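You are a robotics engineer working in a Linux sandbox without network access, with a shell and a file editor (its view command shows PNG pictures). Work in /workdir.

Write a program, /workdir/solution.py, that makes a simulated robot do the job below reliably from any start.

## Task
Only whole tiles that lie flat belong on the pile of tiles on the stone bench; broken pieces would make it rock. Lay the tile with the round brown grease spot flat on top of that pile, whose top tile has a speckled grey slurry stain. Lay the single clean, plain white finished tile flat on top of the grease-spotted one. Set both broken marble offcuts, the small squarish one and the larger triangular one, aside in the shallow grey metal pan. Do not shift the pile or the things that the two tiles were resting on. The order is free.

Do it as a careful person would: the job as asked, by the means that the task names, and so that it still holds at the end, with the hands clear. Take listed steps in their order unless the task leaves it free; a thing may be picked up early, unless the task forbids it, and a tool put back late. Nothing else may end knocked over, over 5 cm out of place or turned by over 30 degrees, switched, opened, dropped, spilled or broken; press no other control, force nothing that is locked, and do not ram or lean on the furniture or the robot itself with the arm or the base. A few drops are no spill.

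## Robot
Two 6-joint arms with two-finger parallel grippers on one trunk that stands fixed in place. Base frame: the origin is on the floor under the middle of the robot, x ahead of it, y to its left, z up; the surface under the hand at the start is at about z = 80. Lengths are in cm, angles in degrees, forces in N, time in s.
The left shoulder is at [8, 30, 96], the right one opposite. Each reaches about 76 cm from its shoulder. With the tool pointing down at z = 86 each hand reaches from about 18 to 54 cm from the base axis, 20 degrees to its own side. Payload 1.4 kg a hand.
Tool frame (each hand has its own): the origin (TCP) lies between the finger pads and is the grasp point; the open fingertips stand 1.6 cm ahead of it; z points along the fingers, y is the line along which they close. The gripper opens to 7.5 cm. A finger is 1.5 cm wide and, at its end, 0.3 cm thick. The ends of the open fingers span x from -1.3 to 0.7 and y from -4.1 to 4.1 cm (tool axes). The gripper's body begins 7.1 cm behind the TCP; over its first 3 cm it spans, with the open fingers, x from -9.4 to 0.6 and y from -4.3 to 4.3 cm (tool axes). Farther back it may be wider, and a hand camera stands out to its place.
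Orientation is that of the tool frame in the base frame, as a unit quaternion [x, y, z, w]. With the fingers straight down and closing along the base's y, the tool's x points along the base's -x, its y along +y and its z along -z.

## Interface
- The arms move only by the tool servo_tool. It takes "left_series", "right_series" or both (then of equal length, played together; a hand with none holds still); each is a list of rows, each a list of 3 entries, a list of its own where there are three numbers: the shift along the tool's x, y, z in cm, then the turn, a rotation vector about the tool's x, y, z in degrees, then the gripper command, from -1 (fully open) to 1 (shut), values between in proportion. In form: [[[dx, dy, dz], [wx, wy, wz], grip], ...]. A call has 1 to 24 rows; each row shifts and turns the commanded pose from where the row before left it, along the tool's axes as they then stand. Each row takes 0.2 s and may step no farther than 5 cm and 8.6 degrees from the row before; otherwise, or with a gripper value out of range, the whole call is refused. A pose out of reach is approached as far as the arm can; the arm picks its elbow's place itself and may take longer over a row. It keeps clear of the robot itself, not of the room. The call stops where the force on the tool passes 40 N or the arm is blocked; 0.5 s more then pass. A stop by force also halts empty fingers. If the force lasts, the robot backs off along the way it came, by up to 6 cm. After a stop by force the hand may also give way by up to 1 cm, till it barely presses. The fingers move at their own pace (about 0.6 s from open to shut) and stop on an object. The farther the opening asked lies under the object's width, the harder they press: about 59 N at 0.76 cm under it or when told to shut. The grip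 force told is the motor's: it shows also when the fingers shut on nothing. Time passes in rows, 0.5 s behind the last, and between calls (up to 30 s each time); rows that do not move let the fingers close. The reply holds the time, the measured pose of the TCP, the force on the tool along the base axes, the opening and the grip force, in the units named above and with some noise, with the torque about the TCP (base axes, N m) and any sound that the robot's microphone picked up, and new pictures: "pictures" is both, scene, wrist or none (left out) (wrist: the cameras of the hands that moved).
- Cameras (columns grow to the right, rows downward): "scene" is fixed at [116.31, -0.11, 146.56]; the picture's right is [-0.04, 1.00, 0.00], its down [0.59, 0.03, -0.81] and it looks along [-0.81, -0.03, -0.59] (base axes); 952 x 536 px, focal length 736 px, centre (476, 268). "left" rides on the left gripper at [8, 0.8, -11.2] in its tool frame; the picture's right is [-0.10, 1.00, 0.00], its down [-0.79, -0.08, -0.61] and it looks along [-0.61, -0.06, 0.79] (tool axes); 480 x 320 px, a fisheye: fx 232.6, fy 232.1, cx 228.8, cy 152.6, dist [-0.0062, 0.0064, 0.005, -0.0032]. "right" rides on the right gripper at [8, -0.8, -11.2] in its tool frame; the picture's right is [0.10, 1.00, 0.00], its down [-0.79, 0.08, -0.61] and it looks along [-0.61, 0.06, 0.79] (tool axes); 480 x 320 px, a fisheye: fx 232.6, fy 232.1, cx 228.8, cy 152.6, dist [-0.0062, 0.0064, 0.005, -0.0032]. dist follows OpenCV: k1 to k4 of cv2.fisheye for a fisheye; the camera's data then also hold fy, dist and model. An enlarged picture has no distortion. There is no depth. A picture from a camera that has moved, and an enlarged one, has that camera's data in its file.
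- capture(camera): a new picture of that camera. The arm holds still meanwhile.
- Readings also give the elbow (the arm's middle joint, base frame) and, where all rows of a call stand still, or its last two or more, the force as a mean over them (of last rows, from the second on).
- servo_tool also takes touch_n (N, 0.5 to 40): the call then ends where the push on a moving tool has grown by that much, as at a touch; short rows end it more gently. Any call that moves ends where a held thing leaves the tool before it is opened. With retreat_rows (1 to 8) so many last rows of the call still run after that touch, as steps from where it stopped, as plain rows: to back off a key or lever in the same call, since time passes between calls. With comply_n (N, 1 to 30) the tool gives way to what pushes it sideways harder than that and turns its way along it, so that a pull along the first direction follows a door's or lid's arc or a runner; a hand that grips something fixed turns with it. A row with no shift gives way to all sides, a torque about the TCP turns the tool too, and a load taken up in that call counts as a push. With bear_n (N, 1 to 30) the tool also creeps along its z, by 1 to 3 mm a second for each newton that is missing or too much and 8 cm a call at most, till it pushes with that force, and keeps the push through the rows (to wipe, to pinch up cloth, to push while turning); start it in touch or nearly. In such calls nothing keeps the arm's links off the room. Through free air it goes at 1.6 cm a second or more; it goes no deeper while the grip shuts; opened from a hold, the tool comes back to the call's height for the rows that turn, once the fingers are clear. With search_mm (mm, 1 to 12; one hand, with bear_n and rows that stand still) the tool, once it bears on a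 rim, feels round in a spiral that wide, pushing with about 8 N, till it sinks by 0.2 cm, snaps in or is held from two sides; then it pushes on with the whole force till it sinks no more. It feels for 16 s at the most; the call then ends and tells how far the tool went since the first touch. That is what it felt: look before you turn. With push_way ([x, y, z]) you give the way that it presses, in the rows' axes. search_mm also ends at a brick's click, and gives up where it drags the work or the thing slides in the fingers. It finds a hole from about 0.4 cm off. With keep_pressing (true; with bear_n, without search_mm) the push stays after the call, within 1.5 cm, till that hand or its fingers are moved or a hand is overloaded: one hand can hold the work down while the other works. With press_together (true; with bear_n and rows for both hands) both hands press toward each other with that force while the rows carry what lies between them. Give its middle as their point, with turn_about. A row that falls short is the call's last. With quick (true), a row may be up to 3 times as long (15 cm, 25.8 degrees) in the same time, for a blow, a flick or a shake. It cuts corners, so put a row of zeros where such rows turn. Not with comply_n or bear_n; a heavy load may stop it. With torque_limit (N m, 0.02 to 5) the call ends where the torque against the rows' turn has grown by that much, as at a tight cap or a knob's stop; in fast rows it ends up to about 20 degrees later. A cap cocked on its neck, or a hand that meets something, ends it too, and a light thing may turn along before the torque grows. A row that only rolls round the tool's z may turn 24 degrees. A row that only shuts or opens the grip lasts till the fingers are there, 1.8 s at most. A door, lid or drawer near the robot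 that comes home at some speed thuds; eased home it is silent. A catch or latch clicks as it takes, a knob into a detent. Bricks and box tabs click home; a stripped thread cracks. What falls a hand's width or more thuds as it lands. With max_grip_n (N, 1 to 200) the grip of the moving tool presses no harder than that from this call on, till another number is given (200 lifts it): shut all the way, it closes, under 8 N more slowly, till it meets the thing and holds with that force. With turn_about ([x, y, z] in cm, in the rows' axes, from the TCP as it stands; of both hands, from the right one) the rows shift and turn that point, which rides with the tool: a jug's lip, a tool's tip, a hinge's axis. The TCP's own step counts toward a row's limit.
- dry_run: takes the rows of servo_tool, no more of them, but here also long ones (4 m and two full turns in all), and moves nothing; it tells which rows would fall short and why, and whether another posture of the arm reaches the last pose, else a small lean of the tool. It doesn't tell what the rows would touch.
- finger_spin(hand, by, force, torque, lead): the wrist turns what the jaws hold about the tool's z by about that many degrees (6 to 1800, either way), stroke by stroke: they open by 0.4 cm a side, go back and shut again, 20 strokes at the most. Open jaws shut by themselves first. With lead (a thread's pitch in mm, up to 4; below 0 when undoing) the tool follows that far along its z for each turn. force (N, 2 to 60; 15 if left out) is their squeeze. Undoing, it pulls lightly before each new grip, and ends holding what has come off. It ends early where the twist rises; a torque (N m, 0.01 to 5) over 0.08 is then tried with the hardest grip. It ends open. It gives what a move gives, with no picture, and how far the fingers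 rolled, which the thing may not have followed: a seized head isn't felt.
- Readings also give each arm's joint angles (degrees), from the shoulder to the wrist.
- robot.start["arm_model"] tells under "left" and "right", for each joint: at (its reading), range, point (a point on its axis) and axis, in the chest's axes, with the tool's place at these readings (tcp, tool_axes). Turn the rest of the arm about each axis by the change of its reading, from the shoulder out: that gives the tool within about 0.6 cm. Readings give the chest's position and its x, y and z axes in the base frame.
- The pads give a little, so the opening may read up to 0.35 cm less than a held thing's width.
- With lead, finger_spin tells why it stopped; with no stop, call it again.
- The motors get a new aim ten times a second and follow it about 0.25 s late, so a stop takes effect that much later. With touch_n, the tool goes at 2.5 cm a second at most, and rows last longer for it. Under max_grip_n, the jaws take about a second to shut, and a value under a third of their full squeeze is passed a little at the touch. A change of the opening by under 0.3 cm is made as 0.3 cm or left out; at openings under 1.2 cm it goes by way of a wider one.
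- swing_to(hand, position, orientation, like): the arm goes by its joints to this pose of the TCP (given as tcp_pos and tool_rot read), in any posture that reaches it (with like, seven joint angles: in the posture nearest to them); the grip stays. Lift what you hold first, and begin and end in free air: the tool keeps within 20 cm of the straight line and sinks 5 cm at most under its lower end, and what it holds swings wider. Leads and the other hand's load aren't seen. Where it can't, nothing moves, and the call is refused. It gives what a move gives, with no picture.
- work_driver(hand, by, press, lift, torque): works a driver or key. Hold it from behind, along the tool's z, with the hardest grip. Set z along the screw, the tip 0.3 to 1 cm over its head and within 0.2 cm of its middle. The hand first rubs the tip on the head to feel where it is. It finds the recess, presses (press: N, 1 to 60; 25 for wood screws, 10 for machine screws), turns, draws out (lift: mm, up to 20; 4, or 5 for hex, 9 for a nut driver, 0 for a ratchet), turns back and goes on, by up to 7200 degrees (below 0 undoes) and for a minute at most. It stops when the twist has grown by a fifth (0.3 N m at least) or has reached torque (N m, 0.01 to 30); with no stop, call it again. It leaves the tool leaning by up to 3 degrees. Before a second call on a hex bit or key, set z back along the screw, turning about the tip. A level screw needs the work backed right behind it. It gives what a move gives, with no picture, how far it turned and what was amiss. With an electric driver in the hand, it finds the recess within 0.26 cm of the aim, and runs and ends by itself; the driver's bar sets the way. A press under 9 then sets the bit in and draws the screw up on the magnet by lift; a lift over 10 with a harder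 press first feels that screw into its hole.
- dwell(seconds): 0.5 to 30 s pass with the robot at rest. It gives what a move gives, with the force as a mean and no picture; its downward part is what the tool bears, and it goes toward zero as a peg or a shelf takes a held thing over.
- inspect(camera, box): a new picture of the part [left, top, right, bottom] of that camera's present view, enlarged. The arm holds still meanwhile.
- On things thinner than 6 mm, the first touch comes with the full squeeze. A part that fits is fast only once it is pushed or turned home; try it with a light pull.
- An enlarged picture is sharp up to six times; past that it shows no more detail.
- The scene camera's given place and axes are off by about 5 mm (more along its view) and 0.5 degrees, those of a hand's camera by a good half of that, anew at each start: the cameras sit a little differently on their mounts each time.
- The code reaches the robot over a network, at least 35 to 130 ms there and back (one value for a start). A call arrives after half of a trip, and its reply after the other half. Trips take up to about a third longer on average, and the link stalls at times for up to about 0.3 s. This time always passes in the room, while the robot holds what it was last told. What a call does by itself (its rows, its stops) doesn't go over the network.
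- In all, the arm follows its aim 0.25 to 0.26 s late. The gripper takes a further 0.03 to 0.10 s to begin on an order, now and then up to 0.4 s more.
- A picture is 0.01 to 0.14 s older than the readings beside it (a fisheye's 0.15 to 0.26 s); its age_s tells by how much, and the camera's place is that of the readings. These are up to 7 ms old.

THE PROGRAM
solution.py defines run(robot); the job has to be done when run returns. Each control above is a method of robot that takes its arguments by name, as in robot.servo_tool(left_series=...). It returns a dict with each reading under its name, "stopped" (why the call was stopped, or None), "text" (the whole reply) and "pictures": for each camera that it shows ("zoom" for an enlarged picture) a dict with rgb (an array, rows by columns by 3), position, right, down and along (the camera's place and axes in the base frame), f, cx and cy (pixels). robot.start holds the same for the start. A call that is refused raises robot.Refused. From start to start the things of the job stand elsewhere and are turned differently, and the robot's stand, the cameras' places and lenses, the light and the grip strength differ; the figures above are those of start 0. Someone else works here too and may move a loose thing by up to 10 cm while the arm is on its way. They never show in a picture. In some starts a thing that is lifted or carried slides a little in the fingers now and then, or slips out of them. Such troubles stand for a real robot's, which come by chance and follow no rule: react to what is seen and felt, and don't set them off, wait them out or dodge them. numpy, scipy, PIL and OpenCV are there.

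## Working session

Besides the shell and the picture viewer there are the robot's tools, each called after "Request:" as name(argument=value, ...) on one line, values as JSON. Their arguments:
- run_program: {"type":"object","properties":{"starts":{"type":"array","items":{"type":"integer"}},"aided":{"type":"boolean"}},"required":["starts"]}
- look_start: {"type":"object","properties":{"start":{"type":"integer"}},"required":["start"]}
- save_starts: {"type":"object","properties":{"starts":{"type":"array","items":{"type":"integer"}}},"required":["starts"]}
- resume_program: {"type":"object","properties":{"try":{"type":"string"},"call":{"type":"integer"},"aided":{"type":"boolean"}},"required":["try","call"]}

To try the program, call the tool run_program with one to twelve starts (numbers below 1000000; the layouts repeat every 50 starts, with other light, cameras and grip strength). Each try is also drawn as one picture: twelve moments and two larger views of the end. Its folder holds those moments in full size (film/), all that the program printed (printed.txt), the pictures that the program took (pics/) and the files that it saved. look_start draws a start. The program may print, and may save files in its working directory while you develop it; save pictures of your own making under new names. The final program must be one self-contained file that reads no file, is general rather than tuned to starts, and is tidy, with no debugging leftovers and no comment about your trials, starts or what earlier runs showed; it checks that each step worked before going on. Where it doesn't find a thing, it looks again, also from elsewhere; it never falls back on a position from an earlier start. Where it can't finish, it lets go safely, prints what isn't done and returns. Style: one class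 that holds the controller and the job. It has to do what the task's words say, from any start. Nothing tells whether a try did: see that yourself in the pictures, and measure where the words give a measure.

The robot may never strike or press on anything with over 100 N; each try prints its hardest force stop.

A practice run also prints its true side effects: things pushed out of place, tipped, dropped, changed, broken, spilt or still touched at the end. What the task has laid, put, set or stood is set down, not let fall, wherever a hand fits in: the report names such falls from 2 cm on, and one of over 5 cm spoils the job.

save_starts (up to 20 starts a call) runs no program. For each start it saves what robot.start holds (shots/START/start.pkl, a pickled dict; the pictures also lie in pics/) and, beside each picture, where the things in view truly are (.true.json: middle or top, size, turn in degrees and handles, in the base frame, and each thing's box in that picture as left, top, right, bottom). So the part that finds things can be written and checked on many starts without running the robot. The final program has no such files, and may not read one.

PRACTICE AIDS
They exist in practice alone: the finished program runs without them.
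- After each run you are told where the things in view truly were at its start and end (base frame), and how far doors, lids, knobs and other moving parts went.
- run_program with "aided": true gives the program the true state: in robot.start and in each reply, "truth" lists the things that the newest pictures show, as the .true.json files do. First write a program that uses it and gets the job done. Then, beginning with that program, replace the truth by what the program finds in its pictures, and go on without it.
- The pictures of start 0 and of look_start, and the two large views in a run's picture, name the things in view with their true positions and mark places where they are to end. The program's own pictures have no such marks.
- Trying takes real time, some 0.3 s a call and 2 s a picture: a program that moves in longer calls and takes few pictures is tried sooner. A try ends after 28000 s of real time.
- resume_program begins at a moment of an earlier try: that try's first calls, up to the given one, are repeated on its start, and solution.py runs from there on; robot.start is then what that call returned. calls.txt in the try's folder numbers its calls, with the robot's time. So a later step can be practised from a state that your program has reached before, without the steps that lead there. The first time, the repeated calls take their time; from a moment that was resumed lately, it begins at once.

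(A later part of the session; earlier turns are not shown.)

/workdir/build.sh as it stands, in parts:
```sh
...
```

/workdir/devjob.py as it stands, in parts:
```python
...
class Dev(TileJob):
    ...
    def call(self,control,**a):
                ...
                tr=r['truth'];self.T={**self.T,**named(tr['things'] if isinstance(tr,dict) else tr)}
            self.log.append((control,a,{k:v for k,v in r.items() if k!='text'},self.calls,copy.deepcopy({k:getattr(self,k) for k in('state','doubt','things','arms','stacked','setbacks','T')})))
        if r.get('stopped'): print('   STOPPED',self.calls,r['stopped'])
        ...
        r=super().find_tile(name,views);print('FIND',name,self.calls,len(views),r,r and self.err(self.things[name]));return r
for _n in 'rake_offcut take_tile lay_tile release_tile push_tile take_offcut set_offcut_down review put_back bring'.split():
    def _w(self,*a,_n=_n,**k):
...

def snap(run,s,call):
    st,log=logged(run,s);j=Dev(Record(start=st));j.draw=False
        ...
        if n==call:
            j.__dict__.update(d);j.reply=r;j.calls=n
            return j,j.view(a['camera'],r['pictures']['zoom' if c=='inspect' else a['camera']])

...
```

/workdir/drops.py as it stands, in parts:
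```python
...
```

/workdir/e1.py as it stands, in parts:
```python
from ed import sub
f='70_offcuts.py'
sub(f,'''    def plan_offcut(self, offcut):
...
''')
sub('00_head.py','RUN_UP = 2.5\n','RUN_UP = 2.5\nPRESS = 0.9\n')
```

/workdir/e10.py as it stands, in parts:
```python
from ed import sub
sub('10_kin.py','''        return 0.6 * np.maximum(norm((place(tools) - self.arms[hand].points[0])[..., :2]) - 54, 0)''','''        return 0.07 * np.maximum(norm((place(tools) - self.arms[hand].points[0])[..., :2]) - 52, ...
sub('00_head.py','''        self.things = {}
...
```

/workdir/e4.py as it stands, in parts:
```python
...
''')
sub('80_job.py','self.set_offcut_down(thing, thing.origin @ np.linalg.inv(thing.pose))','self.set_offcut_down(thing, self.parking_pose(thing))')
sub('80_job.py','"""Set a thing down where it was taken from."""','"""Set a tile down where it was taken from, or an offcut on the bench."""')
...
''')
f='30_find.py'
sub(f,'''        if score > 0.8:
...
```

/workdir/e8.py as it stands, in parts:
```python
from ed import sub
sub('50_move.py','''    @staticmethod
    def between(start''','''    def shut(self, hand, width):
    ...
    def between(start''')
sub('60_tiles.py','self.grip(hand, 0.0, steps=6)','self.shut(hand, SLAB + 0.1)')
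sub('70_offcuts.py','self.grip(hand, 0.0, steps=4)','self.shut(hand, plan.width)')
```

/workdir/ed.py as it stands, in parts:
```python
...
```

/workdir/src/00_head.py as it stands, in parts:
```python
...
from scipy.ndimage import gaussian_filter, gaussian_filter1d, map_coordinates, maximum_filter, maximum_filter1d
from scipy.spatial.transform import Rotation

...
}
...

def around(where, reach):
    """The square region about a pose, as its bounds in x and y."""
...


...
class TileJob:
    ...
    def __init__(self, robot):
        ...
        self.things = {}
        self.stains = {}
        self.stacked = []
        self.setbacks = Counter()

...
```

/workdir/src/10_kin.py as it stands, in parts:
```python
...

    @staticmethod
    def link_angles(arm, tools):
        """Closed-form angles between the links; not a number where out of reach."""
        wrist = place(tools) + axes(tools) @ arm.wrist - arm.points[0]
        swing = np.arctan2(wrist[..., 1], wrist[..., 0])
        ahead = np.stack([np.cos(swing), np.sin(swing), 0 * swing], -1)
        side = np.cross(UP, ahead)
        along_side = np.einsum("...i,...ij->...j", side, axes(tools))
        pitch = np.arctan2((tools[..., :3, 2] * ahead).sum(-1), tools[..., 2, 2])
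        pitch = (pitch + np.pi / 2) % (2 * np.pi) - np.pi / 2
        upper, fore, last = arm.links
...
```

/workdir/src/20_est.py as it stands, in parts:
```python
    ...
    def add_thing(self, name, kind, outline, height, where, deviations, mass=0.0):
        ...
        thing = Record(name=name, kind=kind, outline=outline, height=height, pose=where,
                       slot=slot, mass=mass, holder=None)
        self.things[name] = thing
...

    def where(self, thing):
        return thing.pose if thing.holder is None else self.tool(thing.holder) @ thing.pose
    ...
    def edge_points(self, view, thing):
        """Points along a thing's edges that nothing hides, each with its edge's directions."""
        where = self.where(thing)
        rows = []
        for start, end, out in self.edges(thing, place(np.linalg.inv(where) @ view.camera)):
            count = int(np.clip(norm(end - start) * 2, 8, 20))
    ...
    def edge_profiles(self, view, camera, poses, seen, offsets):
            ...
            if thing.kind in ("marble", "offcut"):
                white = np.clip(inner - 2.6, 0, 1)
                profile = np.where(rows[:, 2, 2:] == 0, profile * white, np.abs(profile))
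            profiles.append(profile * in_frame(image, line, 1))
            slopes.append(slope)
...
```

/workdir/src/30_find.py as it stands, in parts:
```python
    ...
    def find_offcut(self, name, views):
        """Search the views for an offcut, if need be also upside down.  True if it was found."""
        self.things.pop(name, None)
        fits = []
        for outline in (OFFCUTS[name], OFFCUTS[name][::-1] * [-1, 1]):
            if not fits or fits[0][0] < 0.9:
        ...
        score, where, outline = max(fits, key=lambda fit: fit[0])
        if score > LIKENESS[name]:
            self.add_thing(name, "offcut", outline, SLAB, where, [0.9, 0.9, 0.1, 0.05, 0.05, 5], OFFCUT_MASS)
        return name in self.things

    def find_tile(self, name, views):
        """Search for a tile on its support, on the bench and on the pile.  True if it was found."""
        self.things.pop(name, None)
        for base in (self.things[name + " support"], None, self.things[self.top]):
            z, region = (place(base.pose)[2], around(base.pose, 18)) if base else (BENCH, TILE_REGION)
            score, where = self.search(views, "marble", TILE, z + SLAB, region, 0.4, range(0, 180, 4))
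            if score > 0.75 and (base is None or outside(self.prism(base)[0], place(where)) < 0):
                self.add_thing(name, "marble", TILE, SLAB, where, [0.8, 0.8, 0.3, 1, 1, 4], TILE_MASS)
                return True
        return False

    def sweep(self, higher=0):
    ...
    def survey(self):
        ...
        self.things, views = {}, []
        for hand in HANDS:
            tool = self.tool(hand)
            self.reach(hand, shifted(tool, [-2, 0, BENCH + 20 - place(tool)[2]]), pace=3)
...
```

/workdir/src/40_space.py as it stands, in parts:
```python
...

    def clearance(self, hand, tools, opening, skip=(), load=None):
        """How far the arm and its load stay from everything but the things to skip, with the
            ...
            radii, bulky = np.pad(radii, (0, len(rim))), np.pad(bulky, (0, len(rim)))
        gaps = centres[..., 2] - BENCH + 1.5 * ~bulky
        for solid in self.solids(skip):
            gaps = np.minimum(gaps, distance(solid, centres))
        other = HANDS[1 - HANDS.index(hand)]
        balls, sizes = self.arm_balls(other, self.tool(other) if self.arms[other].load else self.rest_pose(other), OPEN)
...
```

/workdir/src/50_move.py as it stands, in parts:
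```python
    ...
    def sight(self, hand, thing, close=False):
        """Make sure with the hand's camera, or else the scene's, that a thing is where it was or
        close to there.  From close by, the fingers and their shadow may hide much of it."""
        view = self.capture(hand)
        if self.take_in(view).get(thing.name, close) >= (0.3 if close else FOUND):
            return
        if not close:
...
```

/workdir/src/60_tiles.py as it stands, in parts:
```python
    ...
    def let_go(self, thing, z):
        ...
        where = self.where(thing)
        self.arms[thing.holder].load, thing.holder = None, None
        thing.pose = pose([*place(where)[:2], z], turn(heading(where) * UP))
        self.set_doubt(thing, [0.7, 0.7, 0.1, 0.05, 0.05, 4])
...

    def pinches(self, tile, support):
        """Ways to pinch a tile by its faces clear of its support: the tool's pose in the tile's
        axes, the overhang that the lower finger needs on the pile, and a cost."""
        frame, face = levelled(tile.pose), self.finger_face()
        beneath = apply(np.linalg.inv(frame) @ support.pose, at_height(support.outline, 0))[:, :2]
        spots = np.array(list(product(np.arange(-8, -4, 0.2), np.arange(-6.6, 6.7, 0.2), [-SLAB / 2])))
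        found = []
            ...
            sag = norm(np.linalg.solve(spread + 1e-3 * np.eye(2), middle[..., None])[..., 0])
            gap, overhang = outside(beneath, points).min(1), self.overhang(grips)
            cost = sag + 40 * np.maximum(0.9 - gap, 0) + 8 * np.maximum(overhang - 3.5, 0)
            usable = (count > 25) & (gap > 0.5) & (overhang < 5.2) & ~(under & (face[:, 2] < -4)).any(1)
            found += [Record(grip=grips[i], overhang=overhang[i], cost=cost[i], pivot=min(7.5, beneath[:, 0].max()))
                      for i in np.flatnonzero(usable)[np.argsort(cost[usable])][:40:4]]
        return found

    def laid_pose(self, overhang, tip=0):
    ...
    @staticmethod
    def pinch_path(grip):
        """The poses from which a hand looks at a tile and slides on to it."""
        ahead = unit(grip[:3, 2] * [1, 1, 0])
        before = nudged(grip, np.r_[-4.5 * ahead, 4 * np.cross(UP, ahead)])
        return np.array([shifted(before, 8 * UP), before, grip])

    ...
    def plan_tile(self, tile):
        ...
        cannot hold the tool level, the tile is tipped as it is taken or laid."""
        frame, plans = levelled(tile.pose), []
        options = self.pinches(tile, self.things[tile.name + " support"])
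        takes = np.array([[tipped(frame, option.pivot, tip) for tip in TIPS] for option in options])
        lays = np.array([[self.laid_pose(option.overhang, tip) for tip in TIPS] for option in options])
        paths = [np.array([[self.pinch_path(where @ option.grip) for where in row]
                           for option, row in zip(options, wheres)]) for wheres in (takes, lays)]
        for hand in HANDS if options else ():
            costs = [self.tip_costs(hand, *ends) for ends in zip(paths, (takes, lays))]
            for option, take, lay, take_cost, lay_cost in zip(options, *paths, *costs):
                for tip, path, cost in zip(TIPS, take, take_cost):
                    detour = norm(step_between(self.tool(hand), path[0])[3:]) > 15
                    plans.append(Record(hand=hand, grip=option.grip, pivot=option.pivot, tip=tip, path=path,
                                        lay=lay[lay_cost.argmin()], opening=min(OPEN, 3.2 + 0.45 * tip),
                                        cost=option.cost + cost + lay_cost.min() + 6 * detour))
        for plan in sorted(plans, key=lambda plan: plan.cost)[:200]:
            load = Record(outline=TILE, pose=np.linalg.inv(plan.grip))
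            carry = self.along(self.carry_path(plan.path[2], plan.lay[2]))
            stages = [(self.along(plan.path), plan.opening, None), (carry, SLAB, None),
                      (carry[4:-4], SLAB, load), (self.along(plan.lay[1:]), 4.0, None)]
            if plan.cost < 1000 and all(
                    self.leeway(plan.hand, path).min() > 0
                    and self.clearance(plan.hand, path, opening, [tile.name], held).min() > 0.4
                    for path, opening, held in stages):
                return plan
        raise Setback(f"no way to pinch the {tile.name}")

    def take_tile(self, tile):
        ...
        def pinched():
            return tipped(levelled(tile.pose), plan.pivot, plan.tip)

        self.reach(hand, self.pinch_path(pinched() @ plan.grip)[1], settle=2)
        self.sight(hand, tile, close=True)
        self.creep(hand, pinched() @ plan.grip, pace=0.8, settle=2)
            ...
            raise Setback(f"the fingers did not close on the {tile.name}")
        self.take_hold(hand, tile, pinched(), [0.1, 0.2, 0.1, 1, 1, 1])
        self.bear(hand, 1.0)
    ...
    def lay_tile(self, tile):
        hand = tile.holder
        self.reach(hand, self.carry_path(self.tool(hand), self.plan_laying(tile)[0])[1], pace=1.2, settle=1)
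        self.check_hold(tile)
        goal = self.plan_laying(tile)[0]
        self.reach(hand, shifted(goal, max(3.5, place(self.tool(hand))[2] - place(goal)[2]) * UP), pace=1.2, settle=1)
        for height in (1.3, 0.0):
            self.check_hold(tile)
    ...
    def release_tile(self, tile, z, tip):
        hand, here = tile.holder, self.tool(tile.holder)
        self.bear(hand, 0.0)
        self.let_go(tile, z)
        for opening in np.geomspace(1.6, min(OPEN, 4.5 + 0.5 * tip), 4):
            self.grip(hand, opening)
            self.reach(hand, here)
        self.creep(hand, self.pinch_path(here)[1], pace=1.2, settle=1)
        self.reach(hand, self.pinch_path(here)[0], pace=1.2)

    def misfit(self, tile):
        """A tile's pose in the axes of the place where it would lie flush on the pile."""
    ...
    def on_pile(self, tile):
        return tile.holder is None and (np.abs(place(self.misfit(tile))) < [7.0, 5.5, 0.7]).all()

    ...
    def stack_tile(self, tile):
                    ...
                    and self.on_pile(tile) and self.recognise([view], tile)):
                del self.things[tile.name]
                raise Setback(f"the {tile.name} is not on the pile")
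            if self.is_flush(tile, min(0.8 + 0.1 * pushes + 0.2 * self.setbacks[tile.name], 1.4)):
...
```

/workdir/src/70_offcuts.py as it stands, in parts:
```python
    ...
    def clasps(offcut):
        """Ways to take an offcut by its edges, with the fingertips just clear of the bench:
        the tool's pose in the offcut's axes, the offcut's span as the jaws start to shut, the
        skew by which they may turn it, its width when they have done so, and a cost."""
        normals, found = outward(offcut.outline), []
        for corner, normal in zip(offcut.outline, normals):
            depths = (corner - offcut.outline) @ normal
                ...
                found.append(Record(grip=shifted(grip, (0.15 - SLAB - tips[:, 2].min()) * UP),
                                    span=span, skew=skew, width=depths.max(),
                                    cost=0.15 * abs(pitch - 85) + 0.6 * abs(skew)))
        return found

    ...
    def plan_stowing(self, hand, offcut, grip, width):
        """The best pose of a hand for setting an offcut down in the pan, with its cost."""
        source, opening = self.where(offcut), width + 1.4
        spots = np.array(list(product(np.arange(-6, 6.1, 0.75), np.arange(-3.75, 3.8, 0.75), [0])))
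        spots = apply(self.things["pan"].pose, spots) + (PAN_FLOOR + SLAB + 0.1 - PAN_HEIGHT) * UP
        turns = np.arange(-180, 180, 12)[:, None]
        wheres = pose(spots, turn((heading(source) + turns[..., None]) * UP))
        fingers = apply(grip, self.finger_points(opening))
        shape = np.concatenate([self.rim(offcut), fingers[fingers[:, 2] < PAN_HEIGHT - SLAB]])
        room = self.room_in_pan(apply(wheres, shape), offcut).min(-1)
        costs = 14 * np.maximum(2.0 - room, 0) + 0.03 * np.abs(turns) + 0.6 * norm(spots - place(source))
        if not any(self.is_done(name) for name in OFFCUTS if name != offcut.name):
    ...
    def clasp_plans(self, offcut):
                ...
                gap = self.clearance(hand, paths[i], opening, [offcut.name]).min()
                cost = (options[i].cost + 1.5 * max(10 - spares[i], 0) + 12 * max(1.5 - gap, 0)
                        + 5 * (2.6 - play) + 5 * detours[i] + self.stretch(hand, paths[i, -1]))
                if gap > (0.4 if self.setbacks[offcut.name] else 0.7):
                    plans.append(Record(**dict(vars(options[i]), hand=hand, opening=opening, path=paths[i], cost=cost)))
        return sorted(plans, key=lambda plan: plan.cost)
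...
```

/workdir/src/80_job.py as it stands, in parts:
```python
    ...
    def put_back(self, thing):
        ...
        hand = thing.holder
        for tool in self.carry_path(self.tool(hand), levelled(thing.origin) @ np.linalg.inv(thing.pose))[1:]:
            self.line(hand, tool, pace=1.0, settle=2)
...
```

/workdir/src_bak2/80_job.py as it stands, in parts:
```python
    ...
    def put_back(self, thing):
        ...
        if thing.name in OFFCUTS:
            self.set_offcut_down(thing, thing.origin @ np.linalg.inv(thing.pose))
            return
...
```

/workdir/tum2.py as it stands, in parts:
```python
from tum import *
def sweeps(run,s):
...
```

```bash
cd /workdir; python - <<'E'
from ed import sub
# ---- head
sub('00_head.py','from scipy.spatial.transform import Rotation','from scipy.spatial import ConvexHull\nfrom scipy.spatial.transform import Rotation')
sub('00_head.py','''def around(where, reach):''','''def slab_corners(outline):
    return np.concatenate([at_height(outline, 0), at_height(outline, -SLAB)])


def grounded(outline, poses):
    """A slab's poses, raised or lowered until its lowest corner is on the bench."""
    return shifted(poses, (BENCH - apply(poses, slab_corners(outline))[..., 2:].min(-2)) * UP)


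def around(where, reach):''')
sub('10_kin.py','''        self.stains = {}
''','''        self.last_places = {}
        self.stains = {}
''') if 0 else None
sub('00_head.py','''        self.stains = {}
''','''        self.last_places = {}
        self.stains = {}
''')
# ---- filter
sub('20_est.py','''                       slot=slot, mass=mass, holder=None)''','''                       slot=slot, mass=mass, holder=None, fallen=False)''')
sub('20_est.py','''    def where(self, thing):''','''    def forget(self, name):
        """Give up a thing's pose, but keep it in mind as a place to search."""
        if name in self.things:
            self.last_places[name] = self.things.pop(name).pose

    def where(self, thing):''')
sub('20_est.py','''                white = np.clip(inner - 2.6, 0, 1)
                profile = np.where(rows[:, 2, 2:] == 0, profile * white, np.abs(profile))
''','''                lit = (rows[:, 2, 2:] == 0) & (not thing.fallen)
                profile = np.where(lit, profile * np.clip(inner - 2.6, 0, 1), np.abs(profile))
''')
# ---- finding
sub('30_find.py','''        self.things.pop(name, None)
        fits = []
''','''        self.forget(name)
        fits = []
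''')
sub('30_find.py','''        if score > LIKENESS[name]:
            self.add_thing(name, "offcut", outline, SLAB, where, [0.9, 0.9, 0.1, 0.05, 0.05, 5], OFFCUT_MASS)
        return name in self.things
''','''        if score < 0.9 and len(views) > 1 and self.find_fallen(name, views):
            return True
        if score > LIKENESS[name]:
            self.add_thing(name, "offcut", outline, SLAB, where, [0.9, 0.9, 0.1, 0.05, 0.05, 5], OFFCUT_MASS)
        return name in self.things
''')
sub('30_find.py','''        """Search for a tile on its support, on the bench and on the pile.  True if it was found."""
        self.things.pop(name, None)
        for base in (self.things[name + " support"], None, self.things[self.top]):
            z, region = (place(base.pose)[2], around(base.pose, 18)) if base else (BENCH, TILE_REGION)
            score, where = self.search(views, "marble", TILE, z + SLAB, region, 0.4, range(0, 180, 4))
            if score > 0.75 and (base is None or outside(self.prism(base)[0], place(where)) < 0):
                self.add_thing(name, "marble", TILE, SLAB, where, [0.8, 0.8, 0.3, 1, 1, 4], TILE_MASS)
                return True
        return False
''','''        """Search for a tile on its support, on the pile and on the bench.  True if it was found."""
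        self.forget(name)
        for base in (self.things[name + " support"], self.things[self.top]):
            score, where = self.search(views, "marble", TILE, place(base.pose)[2] + SLAB,
                                       around(base.pose, 18), 0.4, range(0, 180, 4))
            if score > 0.75 and outside(self.prism(base)[0], place(where)) < 0:
                tile = self.add_thing(name, "marble", TILE, SLAB, where, [0.8, 0.8, 0.3, 1, 1, 4], TILE_MASS)
                if self.recognise(views, tile):
                    return True
                del self.things[name]
        return self.find_fallen(name, views)

    def edge_field(self, views, grid, cell):
        """What the views agree on at each place of a grid in space, as four rows: the way in which
        brightness rises there, and a matrix M for which d M d rates an edge along d.  It is blank
        close to the known things, and counts against an edge inside them."""
        field, count = 0, 1.5
        for view in views:
            slope = cv2.Sobel(view.channels["offcut"], -1, 1, 0) + 1j * cv2.Sobel(view.channels["offcut"], -1, 0, 1)
            slope /= np.hypot(np.abs(slope), 1.0)
            spots = pixels(view.picture, view.camera, grid)
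            coarse = grid[::3, ::3, ::3]
            shown = self.visible(view, coarse.reshape(-1, 3)).reshape(coarse.shape[:3])
            shown = shown[np.ix_(*(np.minimum((np.arange(n) + 1) // 3, (n - 1) // 3) for n in grid.shape[:3]))]
            blur = np.clip(0.4 * cell * view.picture["f"] / norm(grid.mean((0, 1, 2)) - place(view.camera)), 0.7, 3)
            single, double = (sample(gaussian_filter(slope.conj() ** power, blur) * blur, spots)[..., None]
                              for power in (1, 2))
            motion = unit(np.stack(np.gradient((spots @ [1, 1j]).astype(np.complex64)), -1)) * 2 ** 0.5
            rows = np.concatenate([single, -double * motion], -1) * shown[..., None]
            field, count = field + (rows[..., None] * motion[..., None, :]).real, count + shown
        room = self.room(grid)[..., None, None]
        blank = np.eye(4, 3, -1) * np.minimum(room + 0.6, 0)
        return np.where(room < 0.7, blank, field / count[..., None, None]).astype(np.float32)

    @staticmethod
    def rate_slab(outline, poses, field, origin, cell):
        """How well a slab at these poses fits an edge field: by edges along all its sides and,
        the more so the smaller it is, by faces that are brighter the more they look up."""
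        top, foot = np.split(slab_corners(outline), 2)
        starts, ends = np.array([top, foot, top]), np.array([np.roll(top, -1, 0), np.roll(foot, -1, 0), foot])
        points = np.linspace(starts, ends, 11, axis=2)[:, :, 1::2]
        ways, normals, ups = unit(ends - starts)[0], at_height(outward(outline), 0), np.tile(UP, (len(top), 1))
        faces = np.array([[ups, -ups, normals], [normals, normals, np.roll(normals, 1, 0)]])
        into_faces = np.array([[-normals, -normals, ways], [-ups, ups, -np.roll(ways, 1, 0)]])
        cells = np.round((apply(poses, points.reshape(-1, 3)) - origin) / cell).astype(int)
        cells = np.ravel_multi_index(np.moveaxis(cells, -1, 0), field.shape[:3], mode="clip")
        edges = field.reshape(-1, 4, 3)[cells.reshape(len(poses), *points.shape[:3])].mean(3)
        ways = ways @ np.swapaxes(axes(poses), -1, -2)
        sides = np.einsum("nsi,nsij,nsj->ns", ways, edges[:, :2, :, 1:].mean(1), ways)
        light = np.maximum(np.einsum("fesi,ni->nfes", faces, poses[:, 2, :3]), 0) ** 2
        rise = np.einsum("nfes,fesi,nesi->n", light, into_faces, edges[..., 0, :] @ axes(poses)[:, None])
        share = min(0.5, 1.6 / norm(outline).max())
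        return ((np.maximum(sides, -0.03) + 0.04).prod(1) ** ((1 - share) / len(outline))
                * (np.maximum(rise / light.sum((1, 2, 3)), -0.01) + 0.04) ** share)

    def fit_slab(self, outline, views, near):
        """The best pose near a place for a slab that touches the bench in any attitude, and its
        score: the best of many guesses climb through ever sharper copies of the edge field."""
        size = 2 * norm(outline).max()
        cell, (left, right, front, back) = 0.2 + size / 77, around(near, 12 + size / 2)
        grid = np.moveaxis(np.mgrid[left:right:cell, front:back:cell, BENCH - cell:BENCH + 0.9 * size + 1:cell], 0, -1)
        field, origin = self.edge_field(views, grid, cell), grid[0, 0, 0]
        x, y, yaw, tilt = self.random.uniform([left, front, 0, 0], [right, back, 360, 180], (150000, 4)).T
        lowest = self.random.choice(np.degrees(np.arctan2(*outward(outline).T)), len(x))
        rotations = Rotation.from_euler("ZXZ", np.c_[yaw, tilt, lowest + 180], degrees=True).as_matrix()
        crowd = grounded(outline, pose(np.c_[x, y, 0 * x], rotations))
        for stage, blur in enumerate(np.geomspace(max(size / 14, 0.5), cell / 2, 6)):
            soft = gaussian_filter(field, (blur / cell,) * 3 + (0, 0)) * float(np.hypot(1, blur / cell))

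            def rate(poses):
                return np.concatenate([self.rate_slab(outline, part, soft, origin, cell)
                                       for part in np.array_split(poses, len(poses) // 4000 + 1)])

            crowd = crowd[np.argsort(-rate(crowd))[:int(1000 / 1.6 ** stage)]]
            for _ in range(4):
                steps = self.random.normal(0, blur * np.repeat([0.7, 100 / size], 3), (len(crowd), 16, 6))
                brood = grounded(outline, nudged(crowd[:, None], steps * np.linspace(0, 1.2, 16)[:, None]))
                crowd = brood[np.arange(len(crowd)), rate(brood.reshape(-1, 4, 4)).reshape(-1, 16).argmax(1)]
        scores = rate(crowd)
        return scores.max(), crowd[scores.argmax()]

    def find_fallen(self, name, views):
        """Search near its last place for a tile or offcut that leans on something or stands on
        edge.  True if it was found.  A tile's x axis is made to point down or away."""
        if name not in self.last_places:
            return False
        outline = OFFCUTS.get(name, TILE)
        score, where = self.fit_slab(outline, views, self.last_places[name])
        if score < 0.18 or name in OFFCUTS and abs(where[2, 2]) > 0.98:
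            return False
        if name in TILES:
            x, z = np.sign([where[0, 0] - where[2, 0], where[2, 2]])
            where = where @ pose([0, 0, min(z, 0) * SLAB], np.diag([x, x * z, z]))
        kind, mass = ("marble", TILE_MASS) if name in TILES else ("offcut", OFFCUT_MASS)
        self.add_thing(name, kind, outline, SLAB, where, [0.6, 0.6, 0.3, 3, 3, 3], mass).fallen = True
        return True
''')
# ---- space
sub('40_space.py','''        where = self.where(thing)
        top = place(where)[2]
''','''        """The upright prism that a thing takes up, as outline, bottom and top."""
        where = self.where(thing)
        if thing.fallen:
            corners = apply(where, slab_corners(thing.outline))
            return corners[ConvexHull(corners[:, :2]).vertices, :2], corners[:, 2].min(), corners[:, 2].max()
        top = place(where)[2]
''')
sub('40_space.py','''    def clearance(self, hand''','''    def room(self, points, skip=()):
        """How far points lie from the trunk and from the things on the bench."""
        return reduce(np.minimum, (distance(solid, points) for solid in self.solids(skip)))

    def clearance(self, hand''')
sub('40_space.py','''        gaps = centres[..., 2] - BENCH + 1.5 * ~bulky
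        for solid in self.solids(skip):
            gaps = np.minimum(gaps, distance(solid, centres))
''','''        gaps = np.minimum(centres[..., 2] - BENCH + 1.5 * ~bulky, self.room(centres, skip))
''')
# ---- moving
sub('50_move.py','''        close to there.  From close by, the fingers and their shadow may hide much of it."""
        view = self.capture(hand)
        if self.take_in(view).get(thing.name, close) >= (0.3 if close else FOUND):
''','''        close to there.  From close by, the fingers and their shadow may hide much of it, and
        steep faces hardly stand out from the bench."""
        view = self.capture(hand)
        if self.take_in(view).get(thing.name, close) >= (0.3 if close else FOUND) or thing.fallen:
''')
sub('50_move.py','''        self.arms[thing.holder].load, thing.holder = None, None
''','''        self.arms[thing.holder].load, thing.holder, thing.fallen = None, None, False
''')
# ---- tiles
sub('60_tiles.py','''    def pinches(self, tile, support):
        """Ways to pinch a tile by its faces clear of its support: the tool's pose in the tile's
        axes, the overhang that the lower finger needs on the pile, and a cost."""
        frame, face = levelled(tile.pose), self.finger_face()
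        beneath = apply(np.linalg.inv(frame) @ support.pose, at_height(support.outline, 0))[:, :2]
''','''    @staticmethod
    def seat(tile):
        """How a tile rests, with the end to be pinched towards its -x."""
        return tile.pose if tile.fallen else levelled(tile.pose)

    def pinches(self, tile):
        """Ways to pinch a tile by its faces clear of what it rests on: the tool's pose in the
        tile's axes, the overhang that the lower finger needs on the pile, and a cost."""
        face = self.finger_face()
''')
sub('60_tiles.py','''            gap, overhang = outside(beneath, points).min(1), self.overhang(grips)
            cost = sag + 40 * np.maximum(0.9 - gap, 0) + 8 * np.maximum(overhang - 3.5, 0)
            usable = (count > 25) & (gap > 0.5) & (overhang < 5.2) & ~(under & (face[:, 2] < -4)).any(1)
            found += [Record(grip=grips[i], overhang=overhang[i], cost=cost[i], pivot=min(7.5, beneath[:, 0].max()))
                      for i in np.flatnonzero(usable)[np.argsort(cost[usable])][:40:4]]
        return found
''','''            overhang = self.overhang(grips)
            usable = (count > 25) & (overhang < 5.2) & ~(under & (face[:, 2] < -4)).any(1)
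            grips, overhang, sag = grips[usable], overhang[usable], sag[usable]
            fingers = apply(self.seat(tile) @ grips, self.finger_points(3.2 + 1.5 * tile.fallen))
            gap = np.minimum(self.room(fingers, [tile.name]), fingers[..., 2] - BENCH - 1).min(1)
            cost = sag + 40 * np.maximum(0.9 - gap, 0) + 8 * np.maximum(overhang - 3.5, 0)
            order = np.flatnonzero(gap > 0.5)[np.argsort(cost[gap > 0.5])]
            found += [Record(grip=grips[i], overhang=overhang[i], cost=cost[i])
                      for i in (order[::8] if tile.fallen else order[:40:4])]
        return found
''')
sub('60_tiles.py','''    def pinch_path(grip):
        """The poses from which a hand looks at a tile and slides on to it."""
        ahead = unit(grip[:3, 2] * [1, 1, 0])
        before = nudged(grip, np.r_[-4.5 * ahead, 4 * np.cross(UP, ahead)])
''','''    def pinch_path(grip, normal=UP):
        """The poses from which a hand looks at a tile with this normal and slides on to it."""
        ahead = unit(grip[:3, 2] - (grip[:3, 2] @ normal) * normal)
        before = nudged(grip, np.r_[-4.5 * ahead, 4 * np.cross(normal, ahead)])
''')
sub('60_tiles.py','''        frame, plans = levelled(tile.pose), []
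        options = self.pinches(tile, self.things[tile.name + " support"])
        takes = np.array([[tipped(frame, option.pivot, tip) for tip in TIPS] for option in options])
        lays = np.array([[self.laid_pose(option.overhang, tip) for tip in TIPS] for option in options])
        paths = [np.array([[self.pinch_path(where @ option.grip) for where in row]
                           for option, row in zip(options, wheres)]) for wheres in (takes, lays)]
        for hand in HANDS if options else ():
            costs = [self.tip_costs(hand, *ends) for ends in zip(paths, (takes, lays))]
            for option, take, lay, take_cost, lay_cost in zip(options, *paths, *costs):
                for tip, path, cost in zip(TIPS, take, take_cost):
                    detour = norm(step_between(self.tool(hand), path[0])[3:]) > 15
                    plans.append(Record(hand=hand, grip=option.grip, pivot=option.pivot, tip=tip, path=path,
                                        lay=lay[lay_cost.argmin()], opening=min(OPEN, 3.2 + 0.45 * tip),
                                        cost=option.cost + cost + lay_cost.min() + 6 * detour))
        for plan in sorted(plans, key=lambda plan: plan.cost)[:200]:
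            load = Record(outline=TILE, pose=np.linalg.inv(plan.grip))
            carry = self.along(self.carry_path(plan.path[2], plan.lay[2]))
            stages = [(self.along(plan.path), plan.opening, None), (carry, SLAB, None),
                      (carry[4:-4], SLAB, load), (self.along(plan.lay[1:]), 4.0, None)]
            if plan.cost < 1000 and all(
                    self.leeway(plan.hand, path).min() > 0
                    and self.clearance(plan.hand, path, opening, [tile.name], held).min() > 0.4
                    for path, opening, held in stages):
                return plan
        raise Setback(f"no way to pinch the {tile.name}")
''','''        seat, support = self.seat(tile), self.things[tile.name + " support"]
        pivot = min(7.5, apply(np.linalg.inv(seat) @ support.pose, at_height(support.outline, 0))[:, 0].max())
        options, plans = self.pinches(tile), []
        takes = np.array([[tipped(seat, pivot, tip) for tip in TIPS[:1 if tile.fallen else None]]] * len(options))
        lays = np.array([[self.laid_pose(option.overhang, tip) for tip in TIPS] for option in options])
        paths = [np.array([[self.pinch_path(where @ option.grip, normal) for where in row]
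                           for option, row in zip(options, wheres)])
                 for wheres, normal in ((takes, seat[:3, 2]), (lays, UP))]
        for hand in HANDS if options else ():
            costs, here = [self.tip_costs(hand, *ends) for ends in zip(paths, (takes, lays))], self.tool(hand)
            for option, take, lay, take_cost, lay_cost in zip(options, *paths, *costs):
                for tip, path, cost in zip(TIPS, take, take_cost):
                    detour = norm(step_between(here, path[0])[3:]) > 15
                    plans.append(Record(hand=hand, grip=option.grip, pivot=pivot, tip=tip, path=path,
                                        lay=lay[lay_cost.argmin()],
                                        opening=min(OPEN, 3.2 + 1.5 * tile.fallen + 0.45 * tip),
                                        cost=option.cost + cost + lay_cost.min() + 6 * detour))
        for plan in sorted(plans, key=lambda plan: plan.cost)[:400]:
            if plan.cost < 1000 and self.is_clear(plan, tile):
                return plan
        raise Setback(f"no way to pinch the {tile.name}")

    def is_clear(self, plan, tile):
        """Whether the arm can follow a plan for a tile without touching anything else."""
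        carry = self.along(self.carry_path(plan.path[2], plan.lay[2]))
        stages = [(self.along(plan.path), plan.opening, None), (self.along(plan.lay[1:]), 4.0, None)]
        if tile.fallen:
            stages += [(self.between(plan.path[2], shifted(plan.path[2], 5 * UP), 3), SLAB, None)]
        else:
            stages += [(carry, SLAB, None), (carry[4:-4], SLAB, Record(outline=TILE, pose=np.linalg.inv(plan.grip)))]
        return all(self.leeway(plan.hand, path).min() > 0
                   and self.clearance(plan.hand, path, opening, [tile.name], load).min() > 0.4
                   for path, opening, load in stages)
''')
sub('60_tiles.py','''            return tipped(levelled(tile.pose), plan.pivot, plan.tip)

        self.reach(hand, self.pinch_path(pinched() @ plan.grip)[1], settle=2)
''','''            return tipped(self.seat(tile), plan.pivot, plan.tip)

        self.reach(hand, self.pinch_path(pinched() @ plan.grip, self.seat(tile)[:3, 2])[1], settle=2)
''')
sub('60_tiles.py','''        self.take_hold(hand, tile, pinched(), ''','''        tile.pose = self.seat(tile)
        self.take_hold(hand, tile, pinched(), ''')
sub('60_tiles.py','''        hand = tile.holder
        self.reach(hand, self.carry_path(self.tool(hand), self.plan_laying(tile)[0])[1], pace=1.2, settle=1)
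        self.check_hold(tile)
        goal = self.plan_laying(tile)[0]
        self.reach(hand, shifted(goal, max(3.5, place(self.tool(hand))[2] - place(goal)[2]) * UP), pace=1.2, settle=1)
''','''        hand, here = tile.holder, self.tool(tile.holder)
        lifted = shifted(here, 5 * UP) if tile.fallen else self.carry_path(here, self.plan_laying(tile)[0])[1]
        self.reach(hand, lifted, pace=1.2, settle=1)
        self.check_hold(tile)
        goal = self.plan_laying(tile)[0]
        if tile.fallen:
            self.travel(hand, shifted(goal, 3.5 * UP), room=2.0, pace=1.5)
            tile.fallen = False
        self.reach(hand, shifted(goal, max(3.5, place(self.tool(hand))[2] - place(goal)[2]) * UP), pace=1.2, settle=1)
''')
sub('60_tiles.py','''                del self.things[tile.name]
''','''                self.forget(tile.name)
''')
sub('60_tiles.py','''        return tile.holder is None and (np.abs(''','''        return not (tile.holder or tile.fallen) and (np.abs(''')
sub('80_job.py','levelled(thing.origin) @','thing.origin @')
# ---- offcuts
sub('70_offcuts.py','''        """Ways to take an offcut by its edges, with the fingertips just clear of the bench:
        the tool's pose in the offcut's axes, the offcut's span as the jaws start to shut, the
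        skew by which they may turn it, its width when they have done so, and a cost."""
        normals, found = outward(offcut.outline), []
''','''        """Ways to take an offcut by its edges, with the fingertips just clear of the bench, or
        a fallen one also by its faces: the tool's pose in the offcut's axes, the offcut's span as
        the jaws start to shut, the skew by which they may turn it, and its width after that."""
        normals, found = outward(offcut.outline), []
        for yaw, roll in product(range(0, 360, 20) if offcut.fallen else (), (-90, 90)):
            grip = hand_pose(-SLAB / 2 * UP, yaw, 0, roll) @ pose([0.1, 0, -1.1])
            found.append(Record(grip=grip, span=2.5 * SLAB, skew=0, width=SLAB))
''')
sub('70_offcuts.py','''                                    span=span, skew=skew, width=depths.max(),
                                    cost=0.15 * abs(pitch - 85) + 0.6 * abs(skew)))
''','''                                    span=span, skew=skew, width=depths.max()))
''')
sub('70_offcuts.py','''        for hand in HANDS:
            detours =''','''        pitches = np.degrees(np.arctan2(-paths[:, -1, 2, 2], -paths[:, -1, 2, 0]))
        for hand in HANDS:
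            detours =''')
sub('70_offcuts.py','''                cost = (options[i].cost + 1.5 * max(10 - spares[i], 0) + 12 * max(1.5 - gap, 0)
                        + 5 * (2.6 - play) + 5 * detours[i] + self.stretch(hand, paths[i, -1]))
''','''                cost = (0.15 * abs(pitches[i] - 85) + 0.6 * abs(options[i].skew) + 5 * (2.6 - play)
                        + 1.5 * max(10 - spares[i], 0) + 12 * max(1.5 - gap, 0) + 5 * detours[i]
                        + self.stretch(hand, paths[i, -1]))
''')
sub('70_offcuts.py','''Record(**dict(vars(options[i]), hand=hand, opening=opening, path=paths[i], cost=cost))''','''Record(**vars(options[i]), hand=hand, opening=opening, path=paths[i], cost=cost)''')
sub('70_offcuts.py','''        """The best pose of a hand for setting an offcut down in the pan, with its cost."""''','''        """The best pose of a hand for setting an offcut down in the pan, with its cost.
        It is laid flat, unless it was picked up leaning or on edge."""''')
sub('70_offcuts.py','''        spots = apply(self.things["pan"].pose, spots) + (PAN_FLOOR + SLAB + 0.1 - PAN_HEIGHT) * UP
        turns = np.arange(-180, 180, 12)[:, None]
        wheres = pose(spots, turn((heading(source) + turns[..., None]) * UP))
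        fingers = apply(grip, self.finger_points(opening))
        shape = np.concatenate([self.rim(offcut), fingers[fingers[:, 2] < PAN_HEIGHT - SLAB]])
''','''        spots, turns = apply(self.things["pan"].pose, spots), np.arange(-180, 180, 12)[:, None]
        attitude = axes(source) if offcut.fallen else turn(heading(source) * UP)
        wheres = grounded(offcut.outline, pose(spots, turn(turns[..., None] * UP) @ attitude))
        fingers = apply(grip, self.finger_points(opening))
        shape = np.concatenate([self.rim(offcut), fingers[apply(wheres[0, 0], fingers)[:, 2] < BENCH + PAN_HEIGHT]])
        wheres = shifted(wheres, (PAN_FLOOR + 0.1) * UP)
''')
sub('70_offcuts.py','''0.6 * norm(spots - place(source))''','''0.6 * norm((spots - place(source))[:, :2])''')
E
./build.sh; cat > tum5.py <<'E'
from tum2 import sweeps,cen
from drops import *
def fix(j):
    j.last_places={}
    for t in j.things.values(): t.fallen=False
def rep(tag,j,name,T,t):
    if name not in j.things: print(tag,'NOT FOUND');return
    th=j.things[name];tl=np.degrees(np.arccos(abs(th.pose[2,2])))
    print(tag,'tilt',min(T['tilt'],180-T['tilt']),'%.0f'%tl,th.fallen,'score %.3f'%j.sc,cen(th.pose)-T['centre'],'%.0fs'%(time.process_time()-t),end=' ');t=time.process_time()
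    try:
        p=j.plan_tile(th) if name in TILES else j.plan_offcut(th)
        print(p.hand,'cost %.0f'%p.cost,'at',place(p.grip),'dir',p.path[-1][:3,2],'%.0fs'%(time.process_time()-t),flush=True)
    except Setback as e: print('NO PLAN','%.0fs'%(time.process_time()-t),flush=True)
f0=TileJob.fit_slab
def f(self,*a):
    r=f0(self,*a);self.sc=r[0];return r
TileJob.fit_slab=f;TileJob.sc=0
if __name__=='__main__':
  if 'o' in sys.argv[1]:
    for k,(j,views,n) in enumerate(sweeps(30,107)):
        if k>5: break
        fix(j);name='small offcut';T=j.T[name];t=time.process_time();j.things.pop(name,None);j.last_places[name]=pose(np.array(T['centre'])+[3,-2,0])
        j.find_offcut(name,views);rep(n,j,name,T,t)
  if 't' in sys.argv[1]:
    for k,(tag,name,was,j,views) in enumerate(drops()):
        if len(sys.argv)>2 and k%2!=int(sys.argv[2]): continue
        fix(j);t=time.process_time();j.last_places[name]=was;j.find_tile(name,views);rep(tag[4:]+name[:4],j,name,j.T[name],t)
E
sed -i 's/^def sweeps(run,s):/def sweeps(run,s):/' tum2.py
(timeout 570 python tum5.py t 0 > v/t1.txt 2>&1 &  timeout 570 python tum5.py ot 1 > v/t2.txt 2>&1; wait); cut -c1-170 v/t1.txt v/t2.txt
```

```text
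!! FAILED 50_move.py 0 '        self.arms[thing.holder].load, thing.holder = None, None\n'
Traceback (most recent call last):
  File "/workdir/tum5.py", line 27, in <module>
    fix(j);t=time.process_time();j.last_places[name]=was;j.find_tile(name,views);rep(tag[4:]+name[:4],j,name,j.T[name],t)
                                                         ~~~~~~~~~~~^^^^^^^^^^^^
  File "/workdir/main.py", line 876, in find_tile
    if self.recognise(views, tile):
       ~~~~~~~~~~~~~~^^^^^^^^^^^^^
  File "/workdir/main.py", line 782, in recognise
    return min(self.stains, key=lambda name: abs(self.stains[name] - stain)) == tile.name
           ~~~^^^^^^^^^^^^^^^^^^^^^^^^^^^^^^^^^^^^^^^^^^^^^^^^^^^^^^^^^^^^^^
ValueError: min() iterable argument is empty
75 tilt 0 0 False score 0.000 [ 0.3 -0.2  0. ] 5s right cost 27 at [0.84 0.19 0.72] dir [ 0.66 -0.21 -0.72] 2s
143 tilt 90 82 True score 0.234 [-0.17 -0.34 -0.1 ] 16s right cost 24 at [ 0.29  1.07 -0.5 ] dir [ 0.08 -0.21 -0.97] 1s
172 tilt 90 88 True score 0.230 [-0.22 -0.18 -0.15] 16s right cost 19 at [ 0.29  1.07 -0.5 ] dir [ 0.11 -0.14 -0.98] 1s
332 tilt 90 90 True score 0.220 [-0.01 -0.24 -0.16] 17s right cost 22 at [ 0.29  1.07 -0.5 ] dir [ 0.13 -0.1  -0.99] 1s
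361 tilt 90 76 True score 0.211 [-0.36 -0.5  -0.07] 17s left cost 38 at [ 0.29  1.07 -0.5 ] dir [ 0.   -0.3  -0.96] 0s
387 tilt 90 83 True score 0.251 [-0.32 -0.28 -0.08] 18s right cost 21 at [ 0.29  1.07 -0.5 ] dir [ 0.06 -0.18 -0.98] 1s
Traceback (most recent call last):
  File "/workdir/tum5.py", line 27, in <module>
    fix(j);t=time.process_time();j.last_places[name]=was;j.find_tile(name,views);rep(tag[4:]+name[:4],j,name,j.T[name],t)
                                                         ~~~~~~~~~~~^^^^^^^^^^^^
  File "/workdir/main.py", line 876, in find_tile
    if self.recognise(views, tile):
       ~~~~~~~~~~~~~~^^^^^^^^^^^^^
  File "/workdir/main.py", line 782, in recognise
    return min(self.stains, key=lambda name: abs(self.stains[name] - stain)) == tile.name
           ~~~^^^^^^^^^^^^^^^^^^^^^^^^^^^^^^^^^^^^^^^^^^^^^^^^^^^^^^^^^^^^^^
ValueError: min() iterable argument is empty
```

```bash
cd /workdir; grep -n "load, thing.holder = None" src/*.py; python - <<'E'
from ed import sub
sub('60_tiles.py','''        self.arms[thing.holder].load, thing.holder = None, None
''','''        self.arms[thing.holder].load, thing.holder, thing.fallen = None, None, False
''')
s=open('devjob.py').read()
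s=s.replace("('state','doubt','things','arms','stacked','setbacks','T')","('state','doubt','things','arms','stacked','setbacks','T','stains','last_places')")
s=s.replace("j.__dict__.update(d);j.reply=r;j.calls=n","j.__dict__.update(d);j.reply=r;j.calls=n;upgrade(j)")
s=s.replace("def snap(run","""def upgrade(j):
    for t in j.things.values(): t.fallen=getattr(t,'fallen',False)
    j.stains=j.stains or {'pile':.2,TILES[0]:.4,TILES[1]:.03}
def snap(run""")
s=s.replace("""for _n in 'rake_offcut""","""    def fit_slab(self,outline,views,near):
        r=super().fit_slab(outline,views,near);print('FIND slab',self.calls,len(outline),'%.3f'%r[0],place(r[1]),r[1][:3,2]);return r
for _n in 'rake_offcut""")
open('devjob.py','w').write(s)
s=open('tum5.py').read()
s=s.replace("    for t in j.things.values(): t.fallen=False","    upgrade(j)")
open('tum5.py','w').write(s)
E
./build.sh; (timeout 570 python tum5.py t 0 > v/t1.txt 2>&1 &  timeout 570 python tum5.py t 1 > v/t2.txt 2>&1; wait); cut -c1-170 v/t1.txt v/t2.txt
```

```text
src/60_tiles.py:12:        self.arms[thing.holder].load, thing.holder = None, None
start0grea tilt 40 40 True score 0.325 [-0.06 -0.17  0.2 ] 8s right cost 53 at [-7.4 -4.6 -0.5] dir [ 0.66  0.58 -0.48] 3s
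start1grea tilt 67 67 True score 0.225 [0.23 0.3  0.06] 8s left cost 50 at [-7.2  0.2 -0.5] dir [ 0.75 -0.29 -0.6 ] 4s
start16grea tilt 41 38 True score 0.299 [-0.05 -0.23 -0.07] 8s right cost 30 at [-7.  -4.6 -0.5] dir [ 0.78  0.51 -0.37] 3s
start22grea tilt 61 62 True score 0.202 [-0.12  0.49  0.52] 8s left cost 76 at [-7.6  5.  -0.5] dir [ 0.96 -0.15 -0.24] 4s
start3grea tilt 33 36 True score 0.326 [ 0.19 -0.08  0.27] 8s right cost 36 at [-6.4  0.8 -0.5] dir [ 0.82  0.47 -0.34] 4s
start30grea tilt 51 47 True score 0.199 [-0.19 -0.67 -0.28] 8s left cost 29 at [-6.2  4.  -0.5] dir [ 0.86 -0.35 -0.36] 4s
start33grea tilt 33 35 True score 0.290 [-0.07 -0.55 -0.31] 8s left cost 41 at [-6.8 -0.4 -0.5] dir [ 0.89  0.37 -0.28] 3s
start4grea tilt 33 36 True score 0.334 [-0.24 -0.4   0.24] 8s right cost 50 at [-7.2  1.2 -0.5] dir [ 0.84  0.42 -0.34] 3s
start6grea tilt 32 35 True score 0.292 [ 0.61 -0.74 -0.21] 8s right cost 70 at [-7.4  0.  -0.5] dir [ 0.78  0.52 -0.36] 3s
start0fini tilt 7 6 True score 0.386 [-0.18  0.07 -0.13] 8s NO PLAN 3s
start1fini tilt 65 66 True score 0.223 [  5.39 -24.06   0.31] 8s left cost 35 at [-7.2  4.2 -0.5] dir [ 0.67 -0.33 -0.67] 3s
start16fini tilt 41 43 True score 0.192 [-0.41  0.54  0.25] 8s NO PLAN 4s
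start22fini tilt 42 40 True score 0.270 [-0.46  0.45 -0.13] 8s left cost 17 at [-6.4 -3.8 -0.5] dir [ 0.98  0.13 -0.11] 4s
start3fini tilt 40 40 True score 0.319 [ 0.05 -0.1   0.16] 8s NO PLAN 4s
start30fini tilt 0 0 True score 0.326 [ 0.16 -0.27  0.05] 8s NO PLAN 3s
start33fini tilt 0 0 True score 0.342 [-0.52 -0.08  0.05] 8s NO PLAN 3s
start4fini tilt 66 65 True score 0.241 [-0.39 -0.04  0.06] 8s left cost 99 at [-7.4 -6.  -0.5] dir [ 0.37 -0.25 -0.9 ] 3s
start6fini tilt 59 59 True score 0.253 [ 0.18 -0.08  0.05] 8s right cost 66 at [-5.8 -6.  -0.5] dir [ 0.89  0.21 -0.41] 3s
```

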